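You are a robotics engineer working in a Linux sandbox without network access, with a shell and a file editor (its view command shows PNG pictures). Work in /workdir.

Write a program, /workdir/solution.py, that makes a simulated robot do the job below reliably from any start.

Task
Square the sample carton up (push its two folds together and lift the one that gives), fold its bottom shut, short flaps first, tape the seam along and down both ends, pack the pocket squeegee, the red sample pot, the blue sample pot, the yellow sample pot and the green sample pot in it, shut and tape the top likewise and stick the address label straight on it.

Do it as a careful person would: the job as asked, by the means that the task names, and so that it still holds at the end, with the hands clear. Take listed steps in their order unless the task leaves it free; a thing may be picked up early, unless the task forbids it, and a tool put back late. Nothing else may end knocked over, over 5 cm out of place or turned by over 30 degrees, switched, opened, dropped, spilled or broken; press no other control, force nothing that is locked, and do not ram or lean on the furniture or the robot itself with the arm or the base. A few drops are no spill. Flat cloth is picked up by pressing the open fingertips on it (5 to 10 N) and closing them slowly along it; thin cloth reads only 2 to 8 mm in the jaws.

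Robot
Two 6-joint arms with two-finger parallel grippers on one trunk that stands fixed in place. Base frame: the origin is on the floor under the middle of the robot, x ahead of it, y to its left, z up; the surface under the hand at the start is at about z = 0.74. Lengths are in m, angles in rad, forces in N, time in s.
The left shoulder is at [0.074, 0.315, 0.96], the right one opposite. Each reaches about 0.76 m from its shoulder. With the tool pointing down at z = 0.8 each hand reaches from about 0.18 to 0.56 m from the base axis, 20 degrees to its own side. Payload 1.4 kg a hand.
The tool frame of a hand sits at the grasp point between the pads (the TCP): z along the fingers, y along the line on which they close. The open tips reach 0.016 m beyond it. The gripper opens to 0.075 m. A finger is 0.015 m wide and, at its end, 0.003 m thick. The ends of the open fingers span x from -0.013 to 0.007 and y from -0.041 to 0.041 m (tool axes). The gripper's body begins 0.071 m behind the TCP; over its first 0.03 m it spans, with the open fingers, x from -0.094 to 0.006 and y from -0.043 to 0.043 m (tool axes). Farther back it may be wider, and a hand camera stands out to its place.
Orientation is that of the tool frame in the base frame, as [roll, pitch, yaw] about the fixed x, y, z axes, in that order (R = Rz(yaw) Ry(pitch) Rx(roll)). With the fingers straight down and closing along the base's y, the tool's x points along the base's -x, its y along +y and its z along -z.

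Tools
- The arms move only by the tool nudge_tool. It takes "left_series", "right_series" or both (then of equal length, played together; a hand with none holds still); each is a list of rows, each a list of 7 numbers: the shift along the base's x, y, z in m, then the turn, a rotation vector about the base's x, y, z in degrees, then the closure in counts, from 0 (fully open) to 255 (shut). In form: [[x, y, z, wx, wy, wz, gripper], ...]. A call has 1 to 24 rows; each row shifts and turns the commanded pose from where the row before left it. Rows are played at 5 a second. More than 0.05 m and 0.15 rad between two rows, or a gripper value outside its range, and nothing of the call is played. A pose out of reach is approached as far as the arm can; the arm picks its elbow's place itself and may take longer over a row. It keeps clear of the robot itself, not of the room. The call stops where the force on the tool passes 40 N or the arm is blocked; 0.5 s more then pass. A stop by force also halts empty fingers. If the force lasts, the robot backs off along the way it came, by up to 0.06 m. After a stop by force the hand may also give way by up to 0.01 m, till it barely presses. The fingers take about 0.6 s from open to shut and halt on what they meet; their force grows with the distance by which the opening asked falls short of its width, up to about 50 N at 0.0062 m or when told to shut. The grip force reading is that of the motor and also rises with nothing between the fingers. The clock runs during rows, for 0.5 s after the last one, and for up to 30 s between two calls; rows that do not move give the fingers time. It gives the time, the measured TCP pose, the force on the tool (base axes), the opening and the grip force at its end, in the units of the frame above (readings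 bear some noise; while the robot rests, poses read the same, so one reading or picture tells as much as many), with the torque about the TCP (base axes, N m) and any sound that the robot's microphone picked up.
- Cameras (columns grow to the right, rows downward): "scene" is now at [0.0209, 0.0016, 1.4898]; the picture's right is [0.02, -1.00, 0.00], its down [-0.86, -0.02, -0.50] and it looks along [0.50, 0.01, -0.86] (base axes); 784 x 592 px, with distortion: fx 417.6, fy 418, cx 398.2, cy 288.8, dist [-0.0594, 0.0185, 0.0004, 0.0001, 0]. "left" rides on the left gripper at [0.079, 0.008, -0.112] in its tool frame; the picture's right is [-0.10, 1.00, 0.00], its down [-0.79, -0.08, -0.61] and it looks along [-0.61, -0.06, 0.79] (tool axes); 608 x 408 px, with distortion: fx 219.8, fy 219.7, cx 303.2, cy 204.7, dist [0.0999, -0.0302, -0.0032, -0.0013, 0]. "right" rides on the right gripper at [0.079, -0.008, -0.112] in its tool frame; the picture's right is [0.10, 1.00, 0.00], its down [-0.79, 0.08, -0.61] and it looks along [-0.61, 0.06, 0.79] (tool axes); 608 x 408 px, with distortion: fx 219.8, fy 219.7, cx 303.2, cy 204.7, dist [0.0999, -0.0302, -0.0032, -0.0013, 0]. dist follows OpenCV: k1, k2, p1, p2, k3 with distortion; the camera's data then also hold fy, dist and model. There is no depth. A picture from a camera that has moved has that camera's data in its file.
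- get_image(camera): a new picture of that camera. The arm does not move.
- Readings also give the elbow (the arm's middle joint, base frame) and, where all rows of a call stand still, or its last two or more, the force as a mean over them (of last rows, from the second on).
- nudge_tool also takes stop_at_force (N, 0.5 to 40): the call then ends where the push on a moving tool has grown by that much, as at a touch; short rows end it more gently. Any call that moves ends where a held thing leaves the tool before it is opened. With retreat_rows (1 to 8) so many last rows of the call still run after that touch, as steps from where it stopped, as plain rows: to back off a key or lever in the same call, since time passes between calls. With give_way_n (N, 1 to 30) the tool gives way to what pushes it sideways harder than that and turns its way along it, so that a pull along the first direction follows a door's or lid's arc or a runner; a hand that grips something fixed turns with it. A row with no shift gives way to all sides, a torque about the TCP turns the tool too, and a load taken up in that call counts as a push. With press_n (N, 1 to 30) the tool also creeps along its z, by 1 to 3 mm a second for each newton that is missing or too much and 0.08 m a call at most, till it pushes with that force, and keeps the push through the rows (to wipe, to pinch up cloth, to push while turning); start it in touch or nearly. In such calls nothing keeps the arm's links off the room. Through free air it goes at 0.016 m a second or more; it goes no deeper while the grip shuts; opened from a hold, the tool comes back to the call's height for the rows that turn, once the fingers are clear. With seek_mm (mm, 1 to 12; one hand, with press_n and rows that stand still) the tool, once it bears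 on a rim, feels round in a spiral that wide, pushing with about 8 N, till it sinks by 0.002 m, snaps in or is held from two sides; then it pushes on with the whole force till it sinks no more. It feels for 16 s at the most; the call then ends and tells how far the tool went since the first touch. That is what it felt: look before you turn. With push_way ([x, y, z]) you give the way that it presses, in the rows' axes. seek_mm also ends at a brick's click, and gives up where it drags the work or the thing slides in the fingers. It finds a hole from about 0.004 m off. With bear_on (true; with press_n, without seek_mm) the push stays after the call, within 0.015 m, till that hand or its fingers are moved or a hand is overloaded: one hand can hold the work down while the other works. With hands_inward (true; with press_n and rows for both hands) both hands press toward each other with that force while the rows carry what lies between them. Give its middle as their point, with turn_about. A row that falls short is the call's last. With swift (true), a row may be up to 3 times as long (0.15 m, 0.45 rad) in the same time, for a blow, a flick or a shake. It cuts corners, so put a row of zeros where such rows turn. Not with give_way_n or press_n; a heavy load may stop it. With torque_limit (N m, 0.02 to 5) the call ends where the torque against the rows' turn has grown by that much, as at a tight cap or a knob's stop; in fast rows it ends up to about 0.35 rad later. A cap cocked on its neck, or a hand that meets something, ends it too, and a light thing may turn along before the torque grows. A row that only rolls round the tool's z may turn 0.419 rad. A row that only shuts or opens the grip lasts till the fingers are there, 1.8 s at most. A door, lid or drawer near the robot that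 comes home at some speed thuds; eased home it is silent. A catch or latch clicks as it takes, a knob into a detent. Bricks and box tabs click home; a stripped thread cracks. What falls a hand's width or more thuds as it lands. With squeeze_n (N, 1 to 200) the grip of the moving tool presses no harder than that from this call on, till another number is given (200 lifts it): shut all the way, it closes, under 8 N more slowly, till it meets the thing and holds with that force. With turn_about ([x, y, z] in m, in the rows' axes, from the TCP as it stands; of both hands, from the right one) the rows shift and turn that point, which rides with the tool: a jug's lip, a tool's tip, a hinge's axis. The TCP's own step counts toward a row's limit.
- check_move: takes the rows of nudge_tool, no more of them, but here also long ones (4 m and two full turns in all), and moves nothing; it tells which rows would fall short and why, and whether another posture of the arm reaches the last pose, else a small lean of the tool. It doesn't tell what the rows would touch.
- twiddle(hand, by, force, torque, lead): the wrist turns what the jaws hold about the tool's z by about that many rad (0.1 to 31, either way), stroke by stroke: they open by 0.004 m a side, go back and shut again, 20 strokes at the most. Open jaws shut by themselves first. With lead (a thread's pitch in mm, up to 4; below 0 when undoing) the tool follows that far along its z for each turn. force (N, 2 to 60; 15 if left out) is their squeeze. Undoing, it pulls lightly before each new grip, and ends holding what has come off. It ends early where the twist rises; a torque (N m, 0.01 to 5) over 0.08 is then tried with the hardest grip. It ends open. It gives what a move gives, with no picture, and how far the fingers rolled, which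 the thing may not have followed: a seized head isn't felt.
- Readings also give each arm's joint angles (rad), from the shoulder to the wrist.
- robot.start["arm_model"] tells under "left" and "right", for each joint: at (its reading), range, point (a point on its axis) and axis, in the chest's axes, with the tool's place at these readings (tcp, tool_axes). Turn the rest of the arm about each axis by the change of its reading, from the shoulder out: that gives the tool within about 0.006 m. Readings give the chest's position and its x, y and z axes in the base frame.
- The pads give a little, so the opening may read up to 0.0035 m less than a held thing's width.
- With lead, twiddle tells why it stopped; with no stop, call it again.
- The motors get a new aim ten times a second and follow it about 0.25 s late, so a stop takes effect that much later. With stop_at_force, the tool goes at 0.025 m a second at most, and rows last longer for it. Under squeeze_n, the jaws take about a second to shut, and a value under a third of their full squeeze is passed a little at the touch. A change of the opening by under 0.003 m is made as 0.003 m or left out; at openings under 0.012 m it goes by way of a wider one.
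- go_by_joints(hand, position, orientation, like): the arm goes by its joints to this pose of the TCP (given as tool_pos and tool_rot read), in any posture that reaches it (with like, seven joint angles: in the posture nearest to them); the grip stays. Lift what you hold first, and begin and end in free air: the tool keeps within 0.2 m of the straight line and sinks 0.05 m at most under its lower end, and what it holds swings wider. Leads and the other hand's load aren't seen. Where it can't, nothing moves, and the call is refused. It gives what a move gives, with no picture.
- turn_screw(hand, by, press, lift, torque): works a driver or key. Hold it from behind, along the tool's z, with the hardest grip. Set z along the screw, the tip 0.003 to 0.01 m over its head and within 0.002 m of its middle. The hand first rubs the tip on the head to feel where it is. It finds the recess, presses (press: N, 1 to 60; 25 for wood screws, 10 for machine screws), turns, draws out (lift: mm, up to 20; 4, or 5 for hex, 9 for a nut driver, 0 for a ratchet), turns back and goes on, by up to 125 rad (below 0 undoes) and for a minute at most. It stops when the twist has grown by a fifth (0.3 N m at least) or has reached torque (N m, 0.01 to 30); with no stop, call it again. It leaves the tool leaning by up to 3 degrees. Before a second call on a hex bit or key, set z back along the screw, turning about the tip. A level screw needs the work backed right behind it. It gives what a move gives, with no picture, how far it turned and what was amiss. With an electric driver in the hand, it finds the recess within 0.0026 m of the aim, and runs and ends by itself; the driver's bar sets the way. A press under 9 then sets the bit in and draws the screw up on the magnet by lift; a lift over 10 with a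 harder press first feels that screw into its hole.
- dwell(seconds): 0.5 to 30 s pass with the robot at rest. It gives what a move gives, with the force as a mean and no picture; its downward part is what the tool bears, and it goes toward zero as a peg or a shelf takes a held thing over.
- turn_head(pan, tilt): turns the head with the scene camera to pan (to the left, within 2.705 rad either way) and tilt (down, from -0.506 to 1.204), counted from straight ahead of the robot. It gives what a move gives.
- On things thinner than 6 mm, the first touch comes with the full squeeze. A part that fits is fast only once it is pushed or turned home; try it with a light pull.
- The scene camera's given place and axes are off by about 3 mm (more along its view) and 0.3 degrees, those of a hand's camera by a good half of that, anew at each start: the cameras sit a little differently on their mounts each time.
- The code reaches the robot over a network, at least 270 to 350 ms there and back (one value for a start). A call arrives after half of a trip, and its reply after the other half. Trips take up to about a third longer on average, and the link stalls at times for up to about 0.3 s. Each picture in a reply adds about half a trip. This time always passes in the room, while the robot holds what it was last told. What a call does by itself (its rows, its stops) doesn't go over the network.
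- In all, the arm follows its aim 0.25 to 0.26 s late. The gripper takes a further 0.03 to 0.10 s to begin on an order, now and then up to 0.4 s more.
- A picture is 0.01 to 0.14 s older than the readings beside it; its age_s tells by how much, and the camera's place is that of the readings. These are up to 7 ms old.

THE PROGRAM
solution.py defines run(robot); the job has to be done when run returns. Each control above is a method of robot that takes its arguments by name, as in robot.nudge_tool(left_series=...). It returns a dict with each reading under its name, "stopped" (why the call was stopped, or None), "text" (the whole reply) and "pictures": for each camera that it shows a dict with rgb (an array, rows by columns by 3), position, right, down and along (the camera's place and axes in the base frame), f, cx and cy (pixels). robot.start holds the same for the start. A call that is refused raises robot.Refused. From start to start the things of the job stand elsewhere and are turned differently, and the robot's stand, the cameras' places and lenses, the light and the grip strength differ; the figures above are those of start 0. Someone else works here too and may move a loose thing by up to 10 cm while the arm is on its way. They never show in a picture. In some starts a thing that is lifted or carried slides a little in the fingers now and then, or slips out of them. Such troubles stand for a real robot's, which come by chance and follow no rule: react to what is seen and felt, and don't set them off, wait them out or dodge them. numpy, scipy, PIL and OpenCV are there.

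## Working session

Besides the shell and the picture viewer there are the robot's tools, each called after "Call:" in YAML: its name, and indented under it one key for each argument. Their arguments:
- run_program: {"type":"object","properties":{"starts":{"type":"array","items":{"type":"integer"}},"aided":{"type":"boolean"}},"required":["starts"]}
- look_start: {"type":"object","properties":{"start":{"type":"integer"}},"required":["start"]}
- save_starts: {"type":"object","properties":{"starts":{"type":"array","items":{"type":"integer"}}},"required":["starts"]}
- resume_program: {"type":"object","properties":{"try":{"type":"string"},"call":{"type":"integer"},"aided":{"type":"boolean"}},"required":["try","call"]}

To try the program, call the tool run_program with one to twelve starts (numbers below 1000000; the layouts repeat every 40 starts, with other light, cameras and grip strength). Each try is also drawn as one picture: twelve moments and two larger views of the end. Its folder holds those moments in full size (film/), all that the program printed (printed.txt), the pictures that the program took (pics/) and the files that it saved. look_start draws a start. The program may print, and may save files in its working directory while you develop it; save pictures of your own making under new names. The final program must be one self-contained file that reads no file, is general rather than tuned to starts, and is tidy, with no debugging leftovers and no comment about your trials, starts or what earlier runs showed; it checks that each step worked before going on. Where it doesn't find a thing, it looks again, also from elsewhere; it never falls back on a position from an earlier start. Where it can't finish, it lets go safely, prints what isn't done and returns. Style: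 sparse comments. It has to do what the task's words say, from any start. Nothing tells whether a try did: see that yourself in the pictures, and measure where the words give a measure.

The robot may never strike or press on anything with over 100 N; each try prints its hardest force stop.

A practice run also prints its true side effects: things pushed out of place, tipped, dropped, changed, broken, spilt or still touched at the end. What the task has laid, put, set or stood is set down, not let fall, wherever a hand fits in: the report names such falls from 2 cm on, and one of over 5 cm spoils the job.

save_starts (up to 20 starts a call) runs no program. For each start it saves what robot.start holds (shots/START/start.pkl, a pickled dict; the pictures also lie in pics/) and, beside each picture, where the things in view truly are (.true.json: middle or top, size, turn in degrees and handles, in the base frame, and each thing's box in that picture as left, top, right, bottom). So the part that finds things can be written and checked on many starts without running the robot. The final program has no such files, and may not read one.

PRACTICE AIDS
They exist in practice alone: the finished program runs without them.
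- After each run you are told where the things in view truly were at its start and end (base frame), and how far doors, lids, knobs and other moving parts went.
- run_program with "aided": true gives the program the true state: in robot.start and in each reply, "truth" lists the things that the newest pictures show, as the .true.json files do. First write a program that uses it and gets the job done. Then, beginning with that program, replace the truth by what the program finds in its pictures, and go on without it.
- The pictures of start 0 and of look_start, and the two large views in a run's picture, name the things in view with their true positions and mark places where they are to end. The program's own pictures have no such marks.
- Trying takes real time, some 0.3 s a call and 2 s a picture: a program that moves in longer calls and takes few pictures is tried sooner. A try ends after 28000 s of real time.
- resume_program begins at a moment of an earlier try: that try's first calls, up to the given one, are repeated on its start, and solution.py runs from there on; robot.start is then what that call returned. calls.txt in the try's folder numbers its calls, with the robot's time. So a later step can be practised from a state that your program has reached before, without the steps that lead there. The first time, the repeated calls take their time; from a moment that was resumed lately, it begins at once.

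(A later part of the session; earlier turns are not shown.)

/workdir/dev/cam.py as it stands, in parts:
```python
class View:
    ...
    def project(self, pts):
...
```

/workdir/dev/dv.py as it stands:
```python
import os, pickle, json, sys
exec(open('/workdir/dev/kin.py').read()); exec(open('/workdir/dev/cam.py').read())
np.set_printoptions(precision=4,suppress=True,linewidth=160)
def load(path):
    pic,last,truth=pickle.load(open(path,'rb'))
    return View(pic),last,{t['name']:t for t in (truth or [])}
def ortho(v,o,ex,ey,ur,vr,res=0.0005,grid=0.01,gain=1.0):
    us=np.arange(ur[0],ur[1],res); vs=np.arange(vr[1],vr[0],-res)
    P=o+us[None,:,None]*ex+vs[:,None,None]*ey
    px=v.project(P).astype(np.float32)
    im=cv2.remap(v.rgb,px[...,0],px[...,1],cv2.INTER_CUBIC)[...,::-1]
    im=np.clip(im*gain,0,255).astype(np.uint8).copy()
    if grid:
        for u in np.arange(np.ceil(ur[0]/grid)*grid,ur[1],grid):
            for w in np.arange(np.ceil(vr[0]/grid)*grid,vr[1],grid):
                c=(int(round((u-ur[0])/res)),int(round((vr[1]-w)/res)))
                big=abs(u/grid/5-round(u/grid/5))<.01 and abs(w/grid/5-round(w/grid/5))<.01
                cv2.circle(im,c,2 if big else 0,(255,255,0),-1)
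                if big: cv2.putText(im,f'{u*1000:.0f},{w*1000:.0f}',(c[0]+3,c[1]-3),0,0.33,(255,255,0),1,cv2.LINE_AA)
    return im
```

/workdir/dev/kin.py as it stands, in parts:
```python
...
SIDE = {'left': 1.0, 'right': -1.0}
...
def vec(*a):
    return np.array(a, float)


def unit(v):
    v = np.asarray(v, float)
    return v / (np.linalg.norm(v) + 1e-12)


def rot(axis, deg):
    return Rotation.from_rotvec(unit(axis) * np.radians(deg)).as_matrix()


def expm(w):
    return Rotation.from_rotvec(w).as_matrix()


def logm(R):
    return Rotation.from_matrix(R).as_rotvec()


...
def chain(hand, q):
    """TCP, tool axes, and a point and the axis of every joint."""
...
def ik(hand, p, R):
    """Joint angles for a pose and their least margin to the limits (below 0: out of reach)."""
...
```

Call:
run_program:
  starts: [1,5,16]
  aided: true

```text
start 1: the program ran to its end; ended at 111 s after 69 calls; force stops 0; side effects: none; picture: runs/005_start1/film.png
truly, at the start (base frame, m): sample carton middle [0.386, 0.077, 0.742], turned -105.0 degrees; pocket squeegee middle [0.378, 0.477, 0.755], turned -144.0 degrees; sample carton inside top [0.343, 0.089, 0.818], turned -105.0 degrees; red sample pot middle [0.457, 0.433, 0.765], turned -159.0 degrees; blue sample pot middle [0.385, 0.387, 0.765], turned -150.0 degrees; yellow sample pot middle [0.503, 0.362, 0.765], turned -141.0 degrees; green sample pot middle [0.431, 0.315, 0.765], turned -132.0 degrees; address label middle [0.534, -0.3, 0.815], turned -90.0 degrees; goods tray middle [0.421, 0.41, 0.746], turned -147.0 degrees; red tape gun middle [0.402, -0.464, 0.769], turned 22.0 degrees; sample carton left bottom flap middle [0.311, 0.128, 0.748], turned to 0.0 degrees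 (shut 90.0, open 0.0); label feeder middle [0.56, -0.3, 0.777], turned -90.0 degrees; sample carton left wall middle [0.393, 0.107, 0.748], turned to 2.0 degrees (shut 90.0, open 0.0); sample carton front bottom flap middle [0.3, 0.1, 0.742], turned to 0.0 degrees (shut 90.0, open 0.0); sample carton right wall middle [0.34, -0.097, 0.744], turned to 2.0 degrees (shut 90.0, open 0.0); sample carton right top flap middle [0.422, -0.118, 0.744], turned to -0.0 degrees (shut 90.0, open 0.0)
truly, at the end (base frame, m): sample carton middle [0.386, 0.077, 0.742], turned -105.0 degrees; pocket squeegee middle [0.378, 0.477, 0.755], turned -144.0 degrees; sample carton inside top [0.343, 0.089, 0.818], turned -105.0 degrees; red sample pot middle [0.457, 0.433, 0.765], turned -159.0 degrees; blue sample pot middle [0.385, 0.387, 0.765], turned -150.0 degrees; yellow sample pot middle [0.503, 0.362, 0.765], turned -141.0 degrees; green sample pot middle [0.431, 0.315, 0.765], turned -132.0 degrees; address label middle [0.534, -0.3, 0.815], turned -90.0 degrees; red tape gun middle [0.402, -0.464, 0.769], turned 22.0 degrees; goods tray middle [0.421, 0.41, 0.746], turned -147.0 degrees; label feeder middle [0.56, -0.3, 0.777], turned -90.0 degrees; sample carton left bottom flap middle [0.311, 0.128, 0.748], turned to 0.0 degrees (shut 90.0, open 0.0)
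truly, parts that move: sample carton left bottom flap turns from 90 (shut) to 0 (open) degrees: 0 at the start, 0 to 0 on the way, 0 at the end; sample carton left wall turns from 90 (shut) to 0 (open) degrees: 2 at the start, 2 to 2 on the way, 2 at the end; sample carton front bottom flap turns from 90 (shut) to 0 (open) degrees: 0 at the start, 0 to 0 on the way, 0 at the end; sample carton right wall turns from 90 (shut) to 0 (open) degrees: 2 at the start, 2 to 2 on the way, 2 at the end; sample carton right top flap turns from 90 (shut) to 0 (open) degrees: -0 at the start, -0 to -0 on the way, -0 at the end; sample carton back wall turns from 90 (shut) to 0 (open) degrees: 178 at the start, 178 to 178 on the way, 178 at the end; sample carton back top flap turns from 90 (shut) to 0 (open) degrees: 0 at the start, 0 to 0 on the way, 0 at the end; sample carton back bottom flap turns from 90 (shut) to 0 (open) degrees: 0 at the start, 0 to 0 on the way, 0 at the end
 F [3.5, -1.7, 1.2] w 0.075
9 left p [0.4061 0.0521 0.967 ] err mm [-2.   1.8 -1.1] deg [-0.3  0.1 -0.5] F [-4.5, 3.8, -2.3] w 0.075
10 left p [0.2924 0.0171 0.9276] err mm [2.9 1.4 0.3] deg [ 0.2  0.2 -0.2] F [5.0, -5.1, 1.5] w 0.075
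11 left p [0.2724 0.0486 0.9316] err mm [-2.  -0.2 -1.4] deg [0.2 0.4 0.4] F [1.9, -7.0, 0.6] w 0.075
12 left p [ 0.2542 -0.0181  0.9765] err mm [-2.2  1.9 -3.4] deg [ 1.   0.3 -0.5] F [-0.9, 1.6, -1.5] w 0.075
13 left p [0.3721 0.0824 0.9965] err mm [ 0.9  2.3 -3. ] deg [0.4 0.2 0.1] F [-3.0, 1.0, -0.7] w 0.075
14 left p [0.3589 0.1222 0.9403] err mm [-0.2  0.3  0.5] deg [ 0.2 -0.3 -0.5] F [3.5, -1.8, 1.2] w 0.075
15 left p [0.274  0.2241 0.9803] err mm [ 0.4 -0.2 -0.5] deg [ 0.2 -0.2 -0.1] F [3.7, -1.6, 2.2] w 0.075
0 right p [ 0.3734 -0.2233  0.8987] err mm [-2.6 -0.9  1.5] deg [-0.2  0.2 -0. ] F [-2.8, -0.9, -0.5] w 0.075
1 right p [ 0.305  -0.0329  0.9208] err mm [ 0.4 -1.5 -0.7] deg [ 0.7  0.2 -0.4] F [-3.3, -5.1, -1.4] w 0.075
2 right p [ 0.3214 -0.1169  0.9943] err mm [ 0.  -0.4  0.5] deg [ 0.1 -0.2 -0.2] F [1.3, 2.7, 2.5] w 0.075
3 right p [ 0.3606 -0.1084  0.9919] err mm [-0.6 -1.4  1.6] deg [-0.1 -0.   0.1] F [-4.8, -2.6, -3.5] w 0.075
4 right p [ 0.2899 -0.2397  1.007 ] err mm [ 0.8 -3.2  0.9] deg [-0.4 -0.1 -0.5] F [-1.4, 1.9, -1.5] w 0.075
5 right p [ 0.3007 -0.0566  0.9733] err mm [-2.  -1.  -1.8] deg [0.3 0.1 0.1] F [-4.4, -3.1, -1.8] w 0.075
6 right p [0.258  0.0404 0.9881] err mm [-1.7 -0.1 -0.9] deg [ 0.3 -0.1  0.2] F [-0.1, -1.0, -1.4] w 0.075
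7 right p [ 0.2805 -0.2365  0.9912] err mm [-1.1  0.9 -0.2] deg [-0.4 -0.1 -0.4] F [-2.0, 1.9, -1.8] w 0.075
8 right p [ 0.3626 -0.0775  0.914 ] err mm [-3.2 -3.4  2. ] deg [-0.1  0.2 -0.2] F [-4.8, -1.6, -0.9] w 0.075
9 right p [ 0.3209 -0.2311  0.9687] err mm [-0.4 -0.7  3.6] deg [ 0.2  0.  -0.4] F [2.9, 0.9, 2.6] w 0.075
10 right p [0.388  0.0111 0.9116] err mm [-3.2 -2.6  0.6] deg [ 0.4 -0.  -0.1] F [-6.2, -5.7, -1.8] w 0.075
11 right p [ 0.3061 -0.2438  1.0033] err mm [-0.7 -3.1 -1.4] deg [-0.2  0.  -0.3] F [-3.4, 2.0, -2.1] w 0.075
12 right p [ 0.3698 -0.0775  1.016 ] err mm [-2.2 -2.5  1.6] deg [ 0.2  0.5 -0.4] F [1.9, 0.0, 0.9] w 0.075
13 right p [ 0.37   -0.1368  0.9884] err mm [-1.   1.3  1.6] deg [ 0.4 -0.2  0.4] F [-1.2, -0.7, -0.3] w 0.075
14 right p [ 0.2635 -0.1377  1.0114] err mm [-3.1  2.5  3.6] deg [ 0.6 -0.1  0.4] F [1.8, -0.6, -0.3] w 0.075
15 right p [0.3069 0.0168 0.9387] err mm [-0.1 -1.9  3.1] deg [ 0.2 -0.1 -0.1] F [-1.7, -4.2, -0.1] w 0.075

start 5: the program ran to its end; ended at 115 s after 69 calls; force stops 0; side effects: none; picture: runs/005_start5/film.png
truly, at the start (base frame, m): sample carton middle [0.49, 0.011, 0.742], turned -81.0 degrees; pocket squeegee middle [0.65, 0.386, 0.755], turned 128.0 degrees; sample carton inside top [0.446, 0.004, 0.818], turned -81.0 degrees; red sample pot middle [0.609, 0.306, 0.765], turned 113.0 degrees; blue sample pot middle [0.56, 0.377, 0.765], turned 122.0 degrees; yellow sample pot middle [0.539, 0.258, 0.765], turned 131.0 degrees; green sample pot middle [0.49, 0.328, 0.765], turned 140.0 degrees; address label middle [0.602, -0.334, 0.815], turned -89.0 degrees; sample carton left bottom flap middle [0.402, 0.028, 0.748], turned to 0.0 degrees (shut 90.0, open 0.0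); sample carton front bottom flap middle [0.402, -0.003, 0.742], turned to 0.0 degrees (shut 90.0, open 0.0); sample carton back bottom flap middle [0.425, -0.151, 0.751], turned to 0.0 degrees (shut 90.0, open 0.0); sample carton left wall middle [0.485, 0.041, 0.748], turned to 2.0 degrees (shut 90.0, open 0.0); sample carton back wall middle [0.513, -0.137, 0.751], turned to 178.0 degrees (shut 90.0, open 0.0); sample carton left top flap middle [0.569, 0.053, 0.748], turned to 0.0 degrees (shut 90.0, open 0.0); sample carton front top flap middle [0.578, 0.024, 0.742], turned to 0.0 degrees (shut 90.0, open 0.0); sample carton back top flap middle [0.601, -0.124, 0.751], turned to 0.0 degrees (shut 90.0, open 0.0)
truly, at the end (base frame, m): sample carton middle [0.49, 0.011, 0.742], turned -81.0 degrees; pocket squeegee middle [0.65, 0.386, 0.755], turned 128.0 degrees; sample carton inside top [0.446, 0.004, 0.818], turned -81.0 degrees; red sample pot middle [0.609, 0.306, 0.765], turned 113.0 degrees; blue sample pot middle [0.56, 0.377, 0.765], turned 122.0 degrees; yellow sample pot middle [0.539, 0.258, 0.765], turned 131.0 degrees; green sample pot middle [0.49, 0.328, 0.765], turned 140.0 degrees; address label middle [0.602, -0.334, 0.815], turned -89.0 degrees; red tape gun middle [0.503, -0.519, 0.769], turned 11.0 degrees; goods tray middle [0.585, 0.341, 0.746], turned 125.0 degrees; label feeder middle [0.628, -0.334, 0.777], turned -89.0 degrees; sample carton right bottom flap middle [0.434, -0.18, 0.744], turned to -0.0 degrees (shut 90.0, open 0.0); sample carton back bottom flap middle [0.425, -0.151, 0.751], turned to 0.0 degrees (shut 90.0, open 0.0)
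truly, parts that move: sample carton left bottom flap turns from 90 (shut) to 0 (open) degrees: 0 at the start, 0 to 0 on the way, 0 at the end; sample carton front bottom flap turns from 90 (shut) to 0 (open) degrees: 0 at the start, 0 to 0 on the way, 0 at the end; sample carton back bottom flap turns from 90 (shut) to 0 (open) degrees: 0 at the start, 0 to 0 on the way, 0 at the end; sample carton left wall turns from 90 (shut) to 0 (open) degrees: 2 at the start, 2 to 2 on the way, 2 at the end; sample carton back wall turns from 90 (shut) to 0 (open) degrees: 178 at the start, 178 to 178 on the way, 178 at the end; sample carton left top flap turns from 90 (shut) to 0 (open) degrees: 0 at the start, 0 to 0 on the way, 0 at the end; sample carton front top flap turns from 90 (shut) to 0 (open) degrees: 0 at the start, 0 to 0 on the way, 0 at the end; sample carton back top flap turns from 90 (shut) to 0 (open) degrees: 0 at the start, 0 to 0 on the way, 0 at the end
 F [2.6, -3.4, 2.6] w 0.075
9 left p [ 0.2582 -0.129   0.9985] err mm [-0.8 -0.7 -0.5] deg [ 0.1  0.1 -0.1] F [-0.4, 8.7, -3.3] w 0.075
10 left p [0.2694 0.1419 0.999 ] err mm [ 0.6 -2.5  0.1] deg [-0.  -0.4  0.2] F [-2.2, -0.9, -2.1] w 0.075
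11 left p [0.2812 0.1768 0.9893] err mm [-0.4 -2.  -2.1] deg [0.2 0.1 0.1] F [-2.6, -1.5, -1.3] w 0.075
12 left p [0.3188 0.1689 0.963 ] err mm [-2.5 -3.  -2.1] deg [ 0.1  0.  -0.5] F [-2.4, 0.4, -1.0] w 0.075
13 left p [0.4338 0.0824 0.9896] err mm [-0.3 -1.2 -1.1] deg [-0.4 -0.1  0.3] F [3.6, -2.9, 2.0] w 0.075
14 left p [0.4549 0.0643 0.9492] err mm [-1.6 -2.4 -3.6] deg [ 0.3  0.1 -0.4] F [10.0, -3.1, 2.5] w 0.075
15 left p [0.3155 0.1467 1.0077] err mm [-0.4 -2.  -1.3] deg [-0.1  0.3  0.4] F [2.8, -2.7, 2.8] w 0.075
0 right p [ 0.48   -0.0524  0.8831] err mm [-3.9 -1.7  1.2] deg [ 0.3  0.1 -0.3] F [-5.7, -5.0, -1.3] w 0.075
1 right p [ 0.3721 -0.2043  0.9872] err mm [1.1 1.4 0.4] deg [-0.2  0.   0. ] F [-1.2, -0.5, -1.4] w 0.075
2 right p [ 0.2714 -0.2061  1.0128] err mm [4.8 1.7 5. ] deg [ 0.5 -1.3 -0.4] F [0.8, -1.4, 2.7] w 0.075
3 right p [ 0.3764 -0.1712  0.9586] err mm [-1.8  1.1  1.6] deg [-0.1  0.1 -0.3] F [-3.0, 0.0, -1.5] w 0.075
4 right p [ 0.4594 -0.1834  1.0135] err mm [-4.   0.2 -2.7] deg [-0.2  0.3 -0.4] F [-7.1, 1.3, -2.7] w 0.075
5 right p [ 0.3065 -0.0496  0.9371] err mm [-0.5 -0.7  1.5] deg [ 0.2 -0.1  0.3] F [1.4, -1.1, -0.5] w 0.075
6 right p [ 0.2939 -0.1454  0.9664] err mm [0.9 1.1 0.6] deg [ 0.3 -0.4 -0.5] F [1.7, 1.4, 0.4] w 0.075
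7 right p [ 0.2675 -0.1929  0.9614] err mm [-0.2  0.4  0.8] deg [ 0.4  0.1 -0.2] F [1.0, 0.7, 2.2] w 0.075
8 right p [ 0.3964 -0.1736  0.9892] err mm [-3.3 -0.3 -2.7] deg [-0.2  0.6 -0.3] F [-2.8, -0.5, -1.7] w 0.075
9 right p [ 0.3772 -0.0986  0.9785] err mm [-1.1  0.4  1. ] deg [-0.3 -0.3  0.3] F [-2.4, -2.7, -1.4] w 0.075
10 right p [ 0.386  -0.1954  0.9754] err mm [-1.2  1.4  0.2] deg [-0.1 -0.2 -0.1] F [-6.6, 1.1, -3.2] w 0.075
11 right p [ 0.266  -0.1485  0.9615] err mm [1.5 2.7 1.7] deg [ 0.8 -0.1  0.5] F [1.2, -0.4, 1.4] w 0.075
12 right p [ 0.3673 -0.0603  0.9833] err mm [-1.6  2.1  1.1] deg [-0.2 -0.1  0.4] F [-4.4, -2.4, -1.4] w 0.075
13 right p [ 0.4529 -0.0102  0.9239] err mm [1.2 0.6 5.1] deg [ 0.4 -0.5 -0.5] F [-2.3, -1.3, -1.2] w 0.075
14 right p [ 0.4076 -0.1705  0.9694] err mm [ 1.7  4.2 -0.3] deg [ 0.1  0.1 -0. ] F [5.4, 3.6, 1.4] w 0.075
15 right p [ 0.4237 -0.1808  0.9645] err mm [1.7 0.2 0.7] deg [ 0.1 -0.2 -0. ] F [-5.6, -1.3, -2.2] w 0.075

start 16: the program ran to its end; ended at 117 s after 69 calls; force stops 0; side effects: none; picture: runs/005_start16/film.png
truly, at the start (base frame, m): sample carton middle [0.407, -0.03, 0.742], turned -85.0 degrees; pocket squeegee middle [0.456, 0.258, 0.755], turned 105.0 degrees; sample carton inside top [0.363, -0.034, 0.818], turned -85.0 degrees; red sample pot middle [0.387, 0.2, 0.765], turned 90.0 degrees; blue sample pot middle [0.37, 0.285, 0.765], turned 99.0 degrees; yellow sample pot middle [0.304, 0.183, 0.765], turned 108.0 degrees; green sample pot middle [0.287, 0.268, 0.765], turned 117.0 degrees; address label middle [0.483, -0.394, 0.815], turned -91.0 degrees; sample carton front bottom flap middle [0.319, -0.038, 0.742], turned to 0.0 degrees (shut 90.0, open 0.0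); sample carton left bottom flap middle [0.32, -0.007, 0.748], turned to 0.0 degrees (shut 90.0, open 0.0); sample carton back bottom flap middle [0.331, -0.187, 0.751], turned to 0.0 degrees (shut 90.0, open 0.0); goods tray middle [0.379, 0.243, 0.746], turned 102.0 degrees; sample carton left wall middle [0.405, 0.0, 0.748], turned to 2.0 degrees (shut 90.0, open 0.0); sample carton back wall middle [0.419, -0.18, 0.751], turned to 178.0 degrees (shut 90.0, open 0.0); sample carton left top flap middle [0.49, 0.006, 0.748], turned to 0.0 degrees (shut 90.0, open 0.0); sample carton front top flap middle [0.496, -0.023, 0.742], turned to 0.0 degrees (shut 90.0, open 0.0)
truly, at the end (base frame, m): sample carton middle [0.407, -0.03, 0.742], turned -85.0 degrees; pocket squeegee middle [0.456, 0.258, 0.755], turned 105.0 degrees; sample carton inside top [0.363, -0.034, 0.818], turned -85.0 degrees; red sample pot middle [0.387, 0.2, 0.765], turned 90.0 degrees; blue sample pot middle [0.37, 0.285, 0.765], turned 99.0 degrees; yellow sample pot middle [0.304, 0.183, 0.765], turned 108.0 degrees; green sample pot middle [0.287, 0.268, 0.765], turned 117.0 degrees; address label middle [0.483, -0.394, 0.815], turned -91.0 degrees; red tape gun middle [0.407, -0.555, 0.769], turned 7.0 degrees; label feeder middle [0.509, -0.394, 0.777], turned -91.0 degrees; goods tray middle [0.379, 0.243, 0.746], turned 102.0 degrees; sample carton right bottom flap middle [0.337, -0.217, 0.744], turned to -0.0 degrees (shut 90.0, open 0.0); sample carton back bottom flap middle [0.331, -0.187, 0.751], turned to 0.0 degrees (shut 90.0, open 0.0); sample carton right wall middle [0.422, -0.21, 0.744], turned to 2.0 degrees (shut 90.0, open 0.0); sample carton back wall middle [0.419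, -0.18, 0.751], turned to 178.0 degrees (shut 90.0, open 0.0); sample carton right top flap middle [0.506, -0.203, 0.744], turned to -0.0 degrees (shut 90.0, open 0.0)
truly, parts that move: sample carton front bottom flap turns from 90 (shut) to 0 (open) degrees: 0 at the start, 0 to 0 on the way, 0 at the end; sample carton left bottom flap turns from 90 (shut) to 0 (open) degrees: 0 at the start, 0 to 0 on the way, 0 at the end; sample carton back bottom flap turns from 90 (shut) to 0 (open) degrees: 0 at the start, 0 to 0 on the way, 0 at the end; sample carton left wall turns from 90 (shut) to 0 (open) degrees: 2 at the start, 2 to 2 on the way, 2 at the end; sample carton back wall turns from 90 (shut) to 0 (open) degrees: 178 at the start, 178 to 178 on the way, 178 at the end; sample carton left top flap turns from 90 (shut) to 0 (open) degrees: 0 at the start, 0 to 0 on the way, 0 at the end; sample carton front top flap turns from 90 (shut) to 0 (open) degrees: 0 at the start, 0 to 0 on the way, 0 at the end; sample carton back top flap turns from 90 (shut) to 0 (open) degrees: 0 at the start, 0 to 0 on the way, 0 at the end
[-2.5, 2.7, -2.5] w 0.075
9 left p [0.3588 0.0135 0.9356] err mm [-0.3  0.9 -4.2] deg [ 0.4  0.3 -0.2] F [0.9, -1.5, 1.2] w 0.075
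10 left p [0.2759 0.1156 0.9808] err mm [2.3 0.6 0. ] deg [ 0.3 -0.2 -0. ] F [0.5, -1.3, 0.8] w 0.075
11 left p [ 0.3835 -0.019   0.8924] err mm [-2.2  1.8 -0.6] deg [-0.2 -0.5 -0.2] F [-6.6, 4.4, -1.5] w 0.075
12 left p [0.2681 0.1039 0.9994] err mm [-0.7  1.1  0.5] deg [-0.2 -0.1 -0.4] F [2.1, -0.8, 1.9] w 0.075
13 left p [ 0.2601 -0.1213  0.9049] err mm [ 1.6  3.7 -1.1] deg [-0.2  0.3  0.3] F [-1.7, 7.0, -1.2] w 0.075
14 left p [ 0.3118 -0.0884  0.9746] err mm [-1.3  2.1 -4. ] deg [ 0.3  0.2 -0.1] F [-3.2, 2.1, -1.3] w 0.075
15 left p [0.2824 0.1404 0.9894] err mm [ 0.8  3.2 -2. ] deg [0.3 0.7 0.1] F [1.2, -3.1, 1.5] w 0.075
0 right p [ 0.3649 -0.1865  0.9121] err mm [-0.9 -3.1  0.1] deg [-0.3  0.  -0.1] F [-5.9, -1.4, -0.9] w 0.075
1 right p [ 0.3217 -0.3388  0.9633] err mm [ 0.4  0.9 -1.8] deg [-0.2  0.2  0.1] F [0.4, 1.7, -0.8] w 0.075
2 right p [ 0.3903 -0.0965  0.9103] err mm [-0.9 -1.  -0.7] deg [ 0.4 -0.3  0.2] F [-1.1, -0.4, 0.1] w 0.075
3 right p [ 0.3723 -0.1837  1.0126] err mm [ 0.3  0.5 -1.8] deg [-0.3  0.  -0.1] F [2.2, 1.3, 1.5] w 0.075
4 right p [ 0.3725 -0.2461  0.9859] err mm [ 1.5  1.3 -0.9] deg [0.1 0.  0.4] F [-5.8, -0.2, -2.9] w 0.075
5 right p [ 0.2665 -0.2496  1.0079] err mm [-0.1 -0.2  0.1] deg [ 0.1 -0.2 -0.1] F [-0.1, -0.6, 2.6] w 0.075
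6 right p [ 0.3762 -0.2144  0.9591] err mm [-2.  -0.5  2.1] deg [-0.3  0.  -0.1] F [2.0, -0.6, 1.3] w 0.075
7 right p [ 0.4051 -0.0894  0.9172] err mm [ 0.9 -0.8  1.6] deg [ 0.7  0.1 -0.2] F [4.0, 4.9, 0.6] w 0.075
8 right p [ 0.308  -0.0899  0.9348] err mm [ 1.   0.7 -0.8] deg [-0.3  0.   0.1] F [2.0, 1.4, 1.5] w 0.075
9 right p [ 0.2959 -0.1855  0.9655] err mm [ 2.9  2.7 -0.3] deg [-0.1 -0.4 -0.1] F [1.4, 1.5, -0.9] w 0.075
10 right p [ 0.2685 -0.2349  0.9615] err mm [0.8 0.  0.9] deg [-0.1  0.  -0.1] F [0.0, 2.9, -0.4] w 0.075
11 right p [ 0.3115 -0.239   0.9479] err mm [-0.2  0.6 -2.1] deg [0.4 0.3 0. ] F [-1.7, 0.8, -1.5] w 0.075
12 right p [ 0.378  -0.1415  0.9758] err mm [-0.3 -0.8 -1.7] deg [ 0.2 -0.1  0.2] F [-2.4, -1.8, -1.5] w 0.075
13 right p [ 0.3875 -0.2386  0.9748] err mm [ 0.3 -0.1 -0.4] deg [-0.1  0.2  0. ] F [-5.1, 2.0, -0.9] w 0.075
14 right p [ 0.2669 -0.1929  0.9611] err mm [ 2.4 -0.   1.3] deg [ 0.3 -0.  -0.3] F [0.5, -2.0, -1.4] w 0.075
15 right p [ 0.4231 -0.2255  0.8919] err mm [ 1.7  0.1 -1.5] deg [ 0.  -0.3 -0.1] F [-7.5, 1.0, -1.1] w 0.075
```

```bash
cd /workdir/dev; cat > cal1.py <<'E'
from dv import *
from scipy.optimize import least_squares
from scipy.ndimage import map_coordinates
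import glob
def flat_edges():
    zl=lambda u:0.7475+ (u+0.105)*0.035
    S=[]  # a,b with the inside on the left of a->b
    def add(u0,v0,u1,v1):
        z=lambda u: zl(u) if u<0.045 else 0.753
        S.append((vec(u0,v0,z(u0)),vec(u1,v1,z(u1))))
    a,b=0.122,0.126
    add(-0.100,-a,0.042,-a); add(0.049,-b,0.250,-b)
    add(0.250,b,0.049,b); add(0.042,a,-0.100,a)
    add(0.2505,-b,0.2505,-0.055); add(0.2545,-0.045,0.2545,0.045); add(0.2505,0.055,0.2505,b)
    add(-0.1005,a,-0.1005,0.052); add(-0.1045,0.045,-0.1045,-0.045); add(-0.1005,-0.052,-0.1005,-a)
    return S
def samples(S,ds=0.008):
    P=[];T=[]
    for a,b in S:
        n=max(2,int(np.linalg.norm(b-a)/ds))
        for t in (np.arange(n)+.5)/n: P.append(a+t*(b-a));T.append(unit(b-a))
    return np.array(P),np.array(T)
def fit_cam(v,P,T,mask):
    g=cv2.GaussianBlur(np.log(v.rgb.astype(np.float32).mean(2)+20),(0,0),0.8)
    p0,R0=v.p.copy(),v.R.copy(); x=np.zeros(6)
    def setx(x): v.p=p0+x[:3]; v.R=expm(x[3:])@R0
    for rng in (25,18,12,8,5,3,3):
        setx(x)
        px=v.project(P); n=v.project(P+np.cross(Z,T)*0.002)-px; t=v.project(P+T*0.002)-px
        nn=np.c_[-t[:,1],t[:,0]]; nn/=np.linalg.norm(nn,axis=1)[:,None]; nn*=np.sign((nn*n).sum(1))[:,None]
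        s=np.arange(-rng,rng+.1,.25); Q=px[:,None]+nn[:,None]*s[None,:,None]
        I=map_coordinates(g,[Q[...,1],Q[...,0]],order=1,mode='nearest'); M=map_coordinates(mask,[Q[...,1],Q[...,0]],order=0,cval=1)
        D=np.gradient(I,axis=1)*4*(M==0); k=D.argmax(1); ok=(D.max(1)>0.04)&(k>0)&(k<len(s)-1)&(M[:,len(s)//2]==0)
        tgt=Q[np.arange(len(P)),k]
        def res(x):
            setx(x); return np.r_[((v.project(P[ok])-tgt[ok])*nn[ok]).sum(1),x[:3]/0.03,x[3:]/0.1]
        r=least_squares(res,x,loss='cauchy',f_scale=max(0.5,rng/8)); x=r.x
    setx(x); e=r.fun[:-6]
    return x,ok.sum(),np.median(abs(e)),(abs(e)<1).sum()
if __name__=='__main__':
  P0,T0=samples(flat_edges())
  out={}
  for st in (1,5,16):
    d=f'../runs/005_start{st}/'
    _,_,TT=load(d+'s0.pkl'); c=TT['sample carton']; Rc=rot(Z,c['yaw']); P=P0@Rc.T+vec(*c['centre'][:2],0); T=T0@Rc.T
    ims=[]
    for h in SIDE:
        V=[load(d+f'{h}{k}.pkl') for k in range(16)]
        st_=np.array([v.rgb for v,_,_ in V]).astype(float)
        warm=np.percentile((st_[...,0]-st_[...,2])/(st_.sum(3)+30),70,axis=0)
        m=cv2.morphologyEx((warm<0.025).astype(np.uint8),cv2.MORPH_OPEN,np.ones((3,3))); m[:150]=0
        mask=cv2.dilate(m,np.ones((9,9))); mask[:3]=mask[-3:]=1; mask[:,:3]=mask[:,-3:]=1
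        for k,(v,l,_) in enumerate(V):
            p,R=np.array(l[h+'_tool_pos']),Rotation.from_euler('xyz',l[h+'_tool_rot']).as_matrix()
            p0,R0=v.p.copy(),v.R.copy()
            x,n,med,good=fit_cam(v,P,T,mask)
            dR=expm(x[3:]); tip=v.p+dR@(p-p0)
            q=np.delete(l[h+'_joint angles'],2)
            out[st,h,k]=(q,p,R,tip,dR@R,good,n,np.array(l[h+'_force']),np.array(l[h+'_moment']))
            if st==1: print(st,h,k,n,good,round(med,2),'tcp',((tip-p)*1000).round(1),'rot',np.degrees(x[3:]).round(1),'tool',np.degrees(R.T@x[3:]).round(1),q.round(1))
            if k<4:
                im=v.rgb[...,::-1].copy(); im[mask>0]//=2
                for u in v.project(P): cv2.circle(im,(int(u[0]),int(u[1])),1,(0,0,255),-1)
                ims.append(im[:300])
    if st==1: cv2.imwrite('../pics/a.png',np.vstack([np.hstack(ims[i:i+2]) for i in range(0,8,2)]))
  pickle.dump(out,open('cal1.pkl','wb'))
E
python3 cal1.py
```

```text
1 left 0 70 70 0.11 tcp [-0.2 -6.  -2.5] rot [-1.1 -0.2 -0.6] tool [ 1.  -0.8 -0.1] [1.  0.7 1.2 1.1 2.1 0.4]
1 left 1 74 74 0.17 tcp [ -6.  -11.   -2.9] rot [-1.  -1.  -0.7] tool [-1.1 -0.9  0.6] [ 1.   0.4  1.2  1.2  1.7 -0.8]
1 left 2 107 105 0.23 tcp [ 2.  -7.2 -2.8] rot [-1.4 -2.7 -0.5] tool [-1.6 -1.8  2. ] [ 0.3  0.5  1.5  1.4  1.  -0.9]
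1 left 3 76 76 0.23 tcp [ 0.6 -4.   2.6] rot [-0.8 -0.8 -0.8] tool [ 1.2 -0.4  0.6] [0.7 0.  2.  0.6 1.7 0.9]
1 left 4 99 99 0.07 tcp [-2.7 -7.7 -3.5] rot [-1.6 -1.1 -0.6] tool [-0.2 -2.   0.2] [ 0.9  0.3  1.3  1.3  1.8 -0.2]
1 left 5 92 92 0.17 tcp [ 3.4 -3.   1.4] rot [-0.7 -1.8 -0.9] tool [ 0.9 -1.4  1.4] [0.2 0.1 1.8 1.  1.3 0.3]
1 left 6 78 78 0.23 tcp [ 3.3 -2.4 -2.5] rot [-1.  -2.5 -0.3] tool [ 0.  -2.2  1.6] [ 0.3  0.8  1.2  1.2  1.1 -0.1]
1 left 7 83 83 0.2 tcp [ 3.3 -3.7 -3. ] rot [-1.7 -0.7 -1. ] tool [ 1.5 -1.2  0.7] [0.6 0.6 1.2 1.3 1.7 0.4]
1 left 8 79 79 0.03 tcp [ 4.1 -3.8  0.4] rot [-1. -1. -1.] tool [ 1.1 -0.8  1.1] [0.5 0.3 1.6 0.9 1.4 0.4]
1 left 9 69 69 0.2 tcp [ 5.  -4.2 -0.1] rot [-1.1 -0.3 -0.8] tool [ 1.3 -0.3  0.5] [0.6 0.5 1.2 1.2 1.6 0.6]
1 left 10 119 118 0.24 tcp [ 1.  -2.3 -1.8] rot [-1.6 -1.1 -0.8] tool [ 1.4 -1.3  0.8] [0.8 0.3 1.6 1.  1.5 0.6]
1 left 11 93 93 0.24 tcp [-3.2 -8.5 -6.6] rot [-1.3  0.1 -0.1] tool [ 0.1 -1.2 -0.5] [ 1.2  0.4  1.7  1.2  2.1 -0.4]
1 left 12 71 71 0.2 tcp [-6.  -9.5 -2.9] rot [-1.3 -0.9 -1. ] tool [-0.5 -1.6  0.9] [ 1.1  0.2  1.6  1.   1.7 -0.4]
1 left 13 88 87 0.18 tcp [-3.9 -7.1  0.6] rot [-1.5 -1.8 -0.9] tool [-1.7 -1.5  1. ] [ 0.7  0.1  1.6  1.   1.5 -1. ]
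1 left 14 87 87 0.24 tcp [ 1.8 -4.5  0.3] rot [-1.1 -1.3 -0.8] tool [ 1.2 -1.2  0.8] [0.5 0.3 1.6 1.  1.6 0.5]
1 left 15 131 131 0.22 tcp [ 1.2 -7.1  0.5] rot [-1.1 -2.7 -0.8] tool [-1.9 -1.4  1.9] [ 0.2 -0.3  2.1  1.2  1.1 -1.2]
1 right 0 116 115 0.25 tcp [-1.9  0.3  1.8] rot [ 0.1 -2.1 -0.6] tool [ 1.1 -1.8 -0.6] [ 0.   0.3  1.8  1.   1.  -0.5]
1 right 1 89 88 0.05 tcp [-5.9  9.4 -1.9] rot [ 0.5 -2.1 -0.6] tool [ 2.  -0.5  0.9] [ 1.   0.4  1.5  1.1  1.8 -0.5]
1 right 2 62 47 0.25 tcp [ 71.1 154.2  16.3] rot [-17.8   9.3   7.5] tool [-12.4  14.5  -9.8] [ 0.7 -0.3  2.2  0.6  1.5 -0.8]
1 right 3 98 98 0.21 tcp [-4.5  6.7  2. ] rot [ 0.4 -2.4 -0.5] tool [ 0.  -2.4  0.3] [0.5 0.3 1.4 1.3 1.5 0.4]
1 right 4 97 94 0.24 tcp [-4.8 -0.5  1.7] rot [-0.2 -2.3 -0.5] tool [ 0.9 -1.7 -1.4] [-0.2 -0.2  2.1  1.1  0.7 -0.6]
1 right 5 102 102 0.23 tcp [-5.7  3.3  2.3] rot [ 0.4 -2.4 -0.8] tool [-0.  -2.5 -0.7] [ 0.5 -0.   2.   0.7  1.1  0.5]
1 right 6 110 110 0.24 tcp [-7.3  7.7  0.5] rot [ 0.9 -1.8 -0.4] tool [-1.  -1.8  0.3] [1.  0.1 1.7 0.9 1.8 1.1]
1 right 7 122 122 0.23 tcp [-2.8  0.5  4.1] rot [-0.  -2.1 -0.6] tool [ 1.5 -1.4 -0.7] [-0.  -0.4  2.1  1.1  1.  -0.7]
1 right 8 93 93 0.22 tcp [-3.   0.4  2.6] rot [ 0.4 -2.2 -0.7] tool [ 0.6 -2.2 -0.5] [0.4 0.3 1.9 0.6 1.1 0.1]
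1 right 9 108 106 0.16 tcp [-4.5  1.5  4.8] rot [ 0.1 -2.2 -0.5] tool [ 1.2 -1.8 -0.5] [ 0.1 -0.3  2.2  0.7  1.1 -0.5]
1 right 10 82 82 0.22 tcp [-3.1  2.6  0.3] rot [ 0.6 -2.1 -0.7] tool [-0.2 -2.3  0.3] [0.7 0.7 1.2 1.1 1.5 0.5]
1 right 11 120 120 0.24 tcp [-3.5  0.3  1.6] rot [-0.3 -2.3 -0.5] tool [ 1.4 -1.6 -1.1] [-0.1  0.   1.8  1.4  0.9 -0.7]
1 right 12 63 51 0.22 tcp [-22.3  72.1 -51.4] rot [ 0.1 -3.3 -1.2] tool [ 3.5  0.2 -0.7] [ 0.6  0.1  1.7  0.9  1.2 -1. ]
1 right 13 99 95 0.24 tcp [-5.2  5.4  3.3] rot [ 0.5 -2.1 -0.5] tool [ 0.9 -2.1  0.1] [ 0.5  0.2  1.6  1.   1.5 -0.1]
1 right 14 96 96 0.2 tcp [-5.8  5.5  3.5] rot [ 0.9 -2.  -0.4] tool [ 0.9 -2.   0. ] [ 0.7 -0.4  2.1  0.8  1.6 -0.1]
1 right 15 87 87 0.24 tcp [-4.2  7.2  1.4] rot [ 0.8 -1.8 -0.6] tool [-1.1 -1.5  0.9] [0.9 0.3 1.7 0.9 1.9 1.2]
```

View /workdir/pics/a.png

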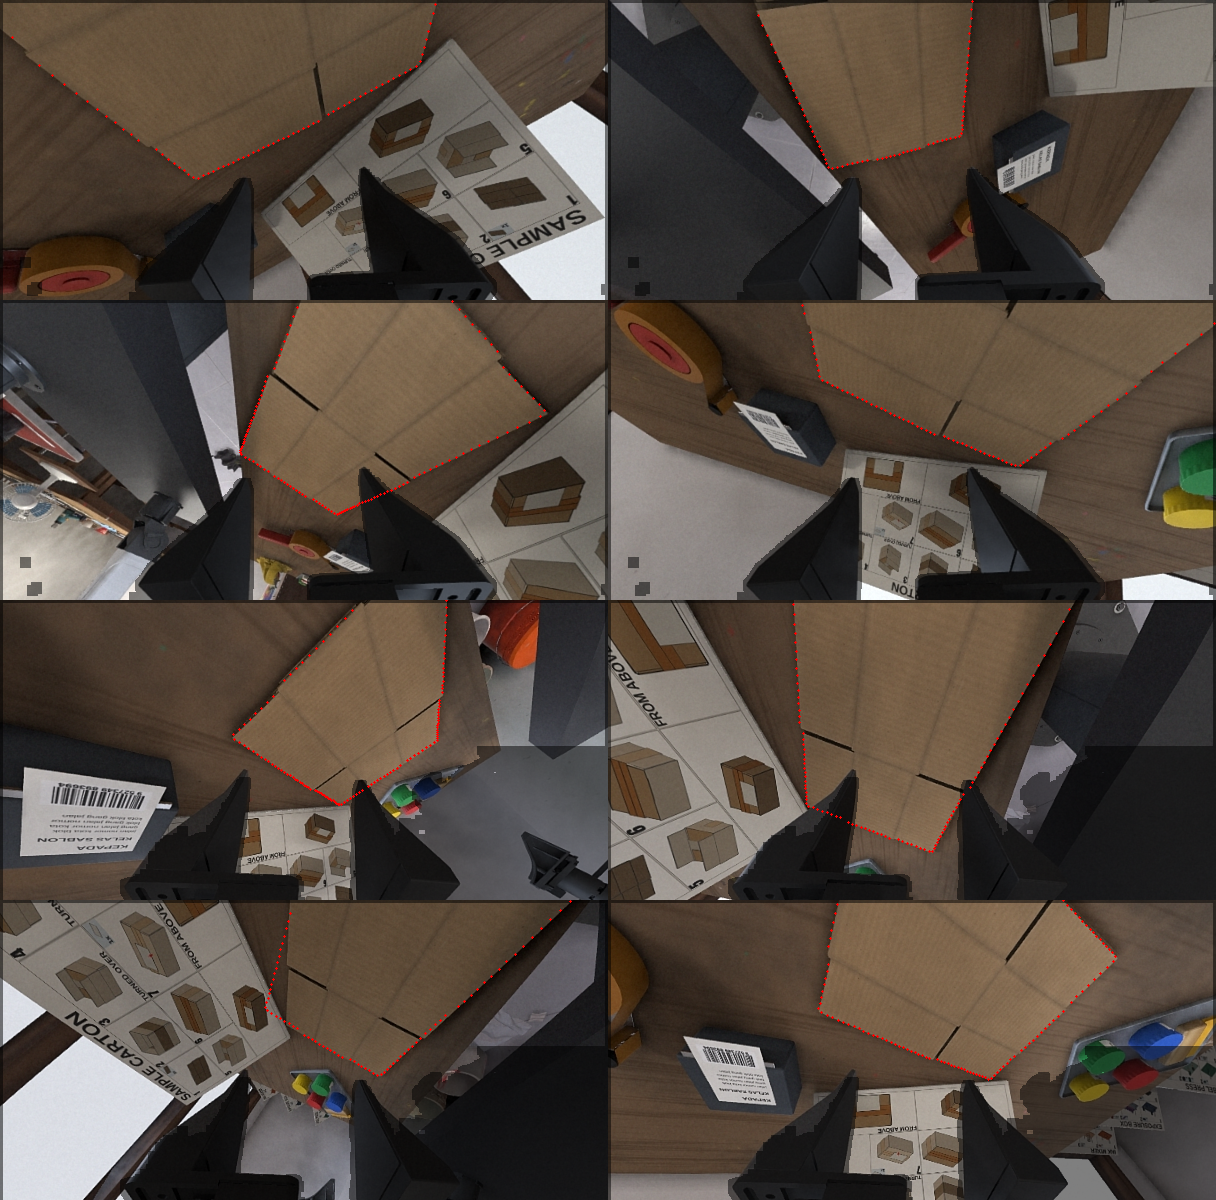

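```bash
cd /workdir/dev; cat > cal2.py <<'E'
from dv import *
from scipy.optimize import least_squares
D=pickle.load(open('cal1.pkl','rb'))
def grav(h,q):
    p,R,P,A=chain(h,q)
    ms=[(1,1.47,(P[1]+P[2])/2),(2,0.98,(P[2]+P[3])/2+0),(3,0.47,(P[3]+P[4])/2),(4,0.4,P[4]),(5,0.7,P[4]+R@vec(0.005,0,0.07))]
    return np.array([sum(A[j]@np.cross(c-P[j],vec(0,0,-9.81*m)) for i,m,c in ms if i>=j) for j in range(6)])
for mode in ('off','off+g','off+g+tcp'):
  print(mode)
  for st in (1,5,16):
    for h in SIDE:
        rows=[v for k,v in D.items() if k[:2]==(st,h) and np.linalg.norm(v[3]-v[1])<0.03 and v[5]>0.9*v[6]]
        def res(x):
            o=[]
            for q,p,R,pt,Rt,*_ in rows:
                q=ik(h,p,R)[0]
                dq=x[:6].copy()
                if 'g' in mode: dq[1:5]+=x[12:16]*grav(h,q)[1:5]
                pm,Rm,_,_=chain(h,q+dq)
                pm=pm+Rm@x[6:9]; Rm=Rm@expm(x[9:12])
                o+=[(pm-pt)/0.001,logm(Rm@Rt.T)/0.004]
            w=(0.02,0.05) if 'tcp' in mode else (0.002,0.004)
            return np.r_[np.concatenate(o),x[:6]/0.04,x[6:9]/w[0],x[9:12]/w[1],x[12:]/0.02]
        r=least_squares(res,np.zeros(16),loss='soft_l1'); e=r.fun[:6*len(rows)].reshape(-1,6)
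        print(st,h,len(rows),'dq',np.degrees(r.x[:6]).round(1),'m',(r.x[6:9]*1000).round(1),np.degrees(r.x[9:12]).round(1),'c',np.degrees(r.x[12:]).round(2),'rms mm',e[:,:3].std(0).round(1),'deg',np.degrees(e[:,3:].std(0)*0.004).round(2))
E
python3 cal2.py
```

```text
off
1 left 16 dq [ 0.1 -1.2  2.5 -3.1 -1.  -0.7] m [-3.7 -1.2 -1.1] [-0.6  0.1  0. ] c [0. 0. 0. 0.] rms mm [1.4 1.9 1.6] deg [0.3  0.3  0.19]
1 right 14 dq [ 0.6 -0.7  1.5 -2.4  0.3  0.7] m [ 2.4  3.4 -5.2] [ 0.5 -0.8 -0. ] c [0. 0. 0. 0.] rms mm [1.2 2.5 2.8] deg [0.44 0.25 0.22]
5 left 15 dq [-1.4  1.1 -1.   3.3 -0.2 -0.1] m [-2.8 -0.8  7.1] [-0.2  0.1  0. ] c [0. 0. 0. 0.] rms mm [1.4 2.9 2.9] deg [0.3  0.4  0.19]
5 right 13 dq [-0.2 -2.4  3.6 -5.  -3.4 -0.2] m [ 1.2 -0.2 -9.8] [-0.   0.1 -0. ] c [0. 0. 0. 0.] rms mm [1.3 3.2 4.8] deg [0.33 0.22 0.13]
16 left 16 dq [-0.7  1.2 -0.7  2.3  0.5 -0.2] m [-2.9  1.2  5. ] [-0.3  0.1 -0. ] c [0. 0. 0. 0.] rms mm [1.7 1.4 2.4] deg [0.21 0.25 0.19]
16 right 15 dq [-0.4  0.4 -0.8  1.7 -0.9 -0.7] m [-1.2  0.3  2.7] [-0.3 -0.1 -0. ] c [0. 0. 0. 0.] rms mm [1.1 2.3 1.5] deg [0.27 0.13 0.15]
off+g
1 left 16 dq [ 0.2 -2.3  1.8 -3.  -0.9 -0.6] m [-4.1 -1.1 -0.7] [-0.4  0.1  0. ] c [0.12 0.12 0.34 0.15] rms mm [1.3 1.9 1.1] deg [0.28 0.32 0.18]
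1 right 14 dq [ 0.7 -1.8  0.2 -2.4  0.6  0.9] m [ 2.2  3.  -4.8] [ 0.3 -0.8 -0. ] c [ 0.15  0.23  0.47 -0.22] rms mm [1.2 2.5 1.7] deg [0.44 0.26 0.18]
5 left 15 dq [-1.5  2.6 -0.5  3.3 -0.4 -0.3] m [-2.6 -0.8  3.8] [-0.3 -0.   0. ] c [-0.14 -0.05 -1.01 -0.59] rms mm [1.1 3.  1.9] deg [0.42 0.4  0.21]
5 right 13 dq [-0.1 -3.6  6.5 -4.9 -3.4 -0.1] m [ 1.  -0.6 -8.4] [-0.1  0.   0. ] c [ 0.18 -0.55  0.47  0.67] rms mm [1.2 3.  2.1] deg [0.4  0.43 0.13]
16 left 16 dq [-0.7  1.7 -6.8  2.6  0.5 -0.2] m [-2.8  1.3  5.1] [-0.3  0.1 -0. ] c [-0.04  1.08 -0.69  0.3 ] rms mm [1.5 1.5 1.3] deg [0.31 0.2  0.19]
16 right 15 dq [-0.5  0.6 -3.9  1.8 -0.9 -0.7] m [-1.1  0.3  2.5] [-0.3 -0.1 -0. ] c [-0.01  0.56 -0.27  0.19] rms mm [1.1 2.3 1. ] deg [0.27 0.17 0.15]
off+g+tcp
1 left 16 dq [ 0.2 -2.3  1.8 -3.1 -0.9 -0.2] m [-4.3 -0.9 -1. ] [-0.5  0.1  0.4] c [0.12 0.14 0.27 0.09] rms mm [1.3 1.9 1.1] deg [0.29 0.31 0.18]
1 right 14 dq [ 0.7 -1.6  0.3 -2.5  0.5  0.4] m [ 2.2  3.6 -5.5] [ 0.3 -0.8  0.5] c [ 0.14  0.22  0.38 -0.28] rms mm [1.2 2.4 1.7] deg [0.45 0.26 0.2 ]
5 left 15 dq [-1.5  2.4 -0.4  3.3 -0.4 -0.1] m [-2.8 -0.6  4.9] [-0.3 -0.   0.2] c [-0.13 -0.06 -0.85 -0.48] rms mm [1.2 3.  1.9] deg [0.42 0.39 0.22]
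5 right 13 dq [-0.1 -3.4  6.9 -5.2 -3.3 -0. ] m [  0.9  -0.5 -10.1] [-0.1  0.1 -0. ] c [ 0.17 -0.58  0.41  0.43] rms mm [1.2 3.1 2.1] deg [0.38 0.43 0.13]
16 left 16 dq [-0.7  1.6 -6.6  2.8  0.5 -0.1] m [-2.7  1.6  6.1] [-0.4  0.1  0.1] c [-0.04  1.03 -0.61  0.4 ] rms mm [1.4 1.5 1.3] deg [0.31 0.21 0.19]
16 right 15 dq [-0.5  0.5 -4.   1.9 -0.9 -0.3] m [-1.1  0.1  3. ] [-0.3 -0.1 -0.4] c [-0.01  0.56 -0.23  0.26] rms mm [1.1 2.3 1. ] deg [0.26 0.17 0.15]
```

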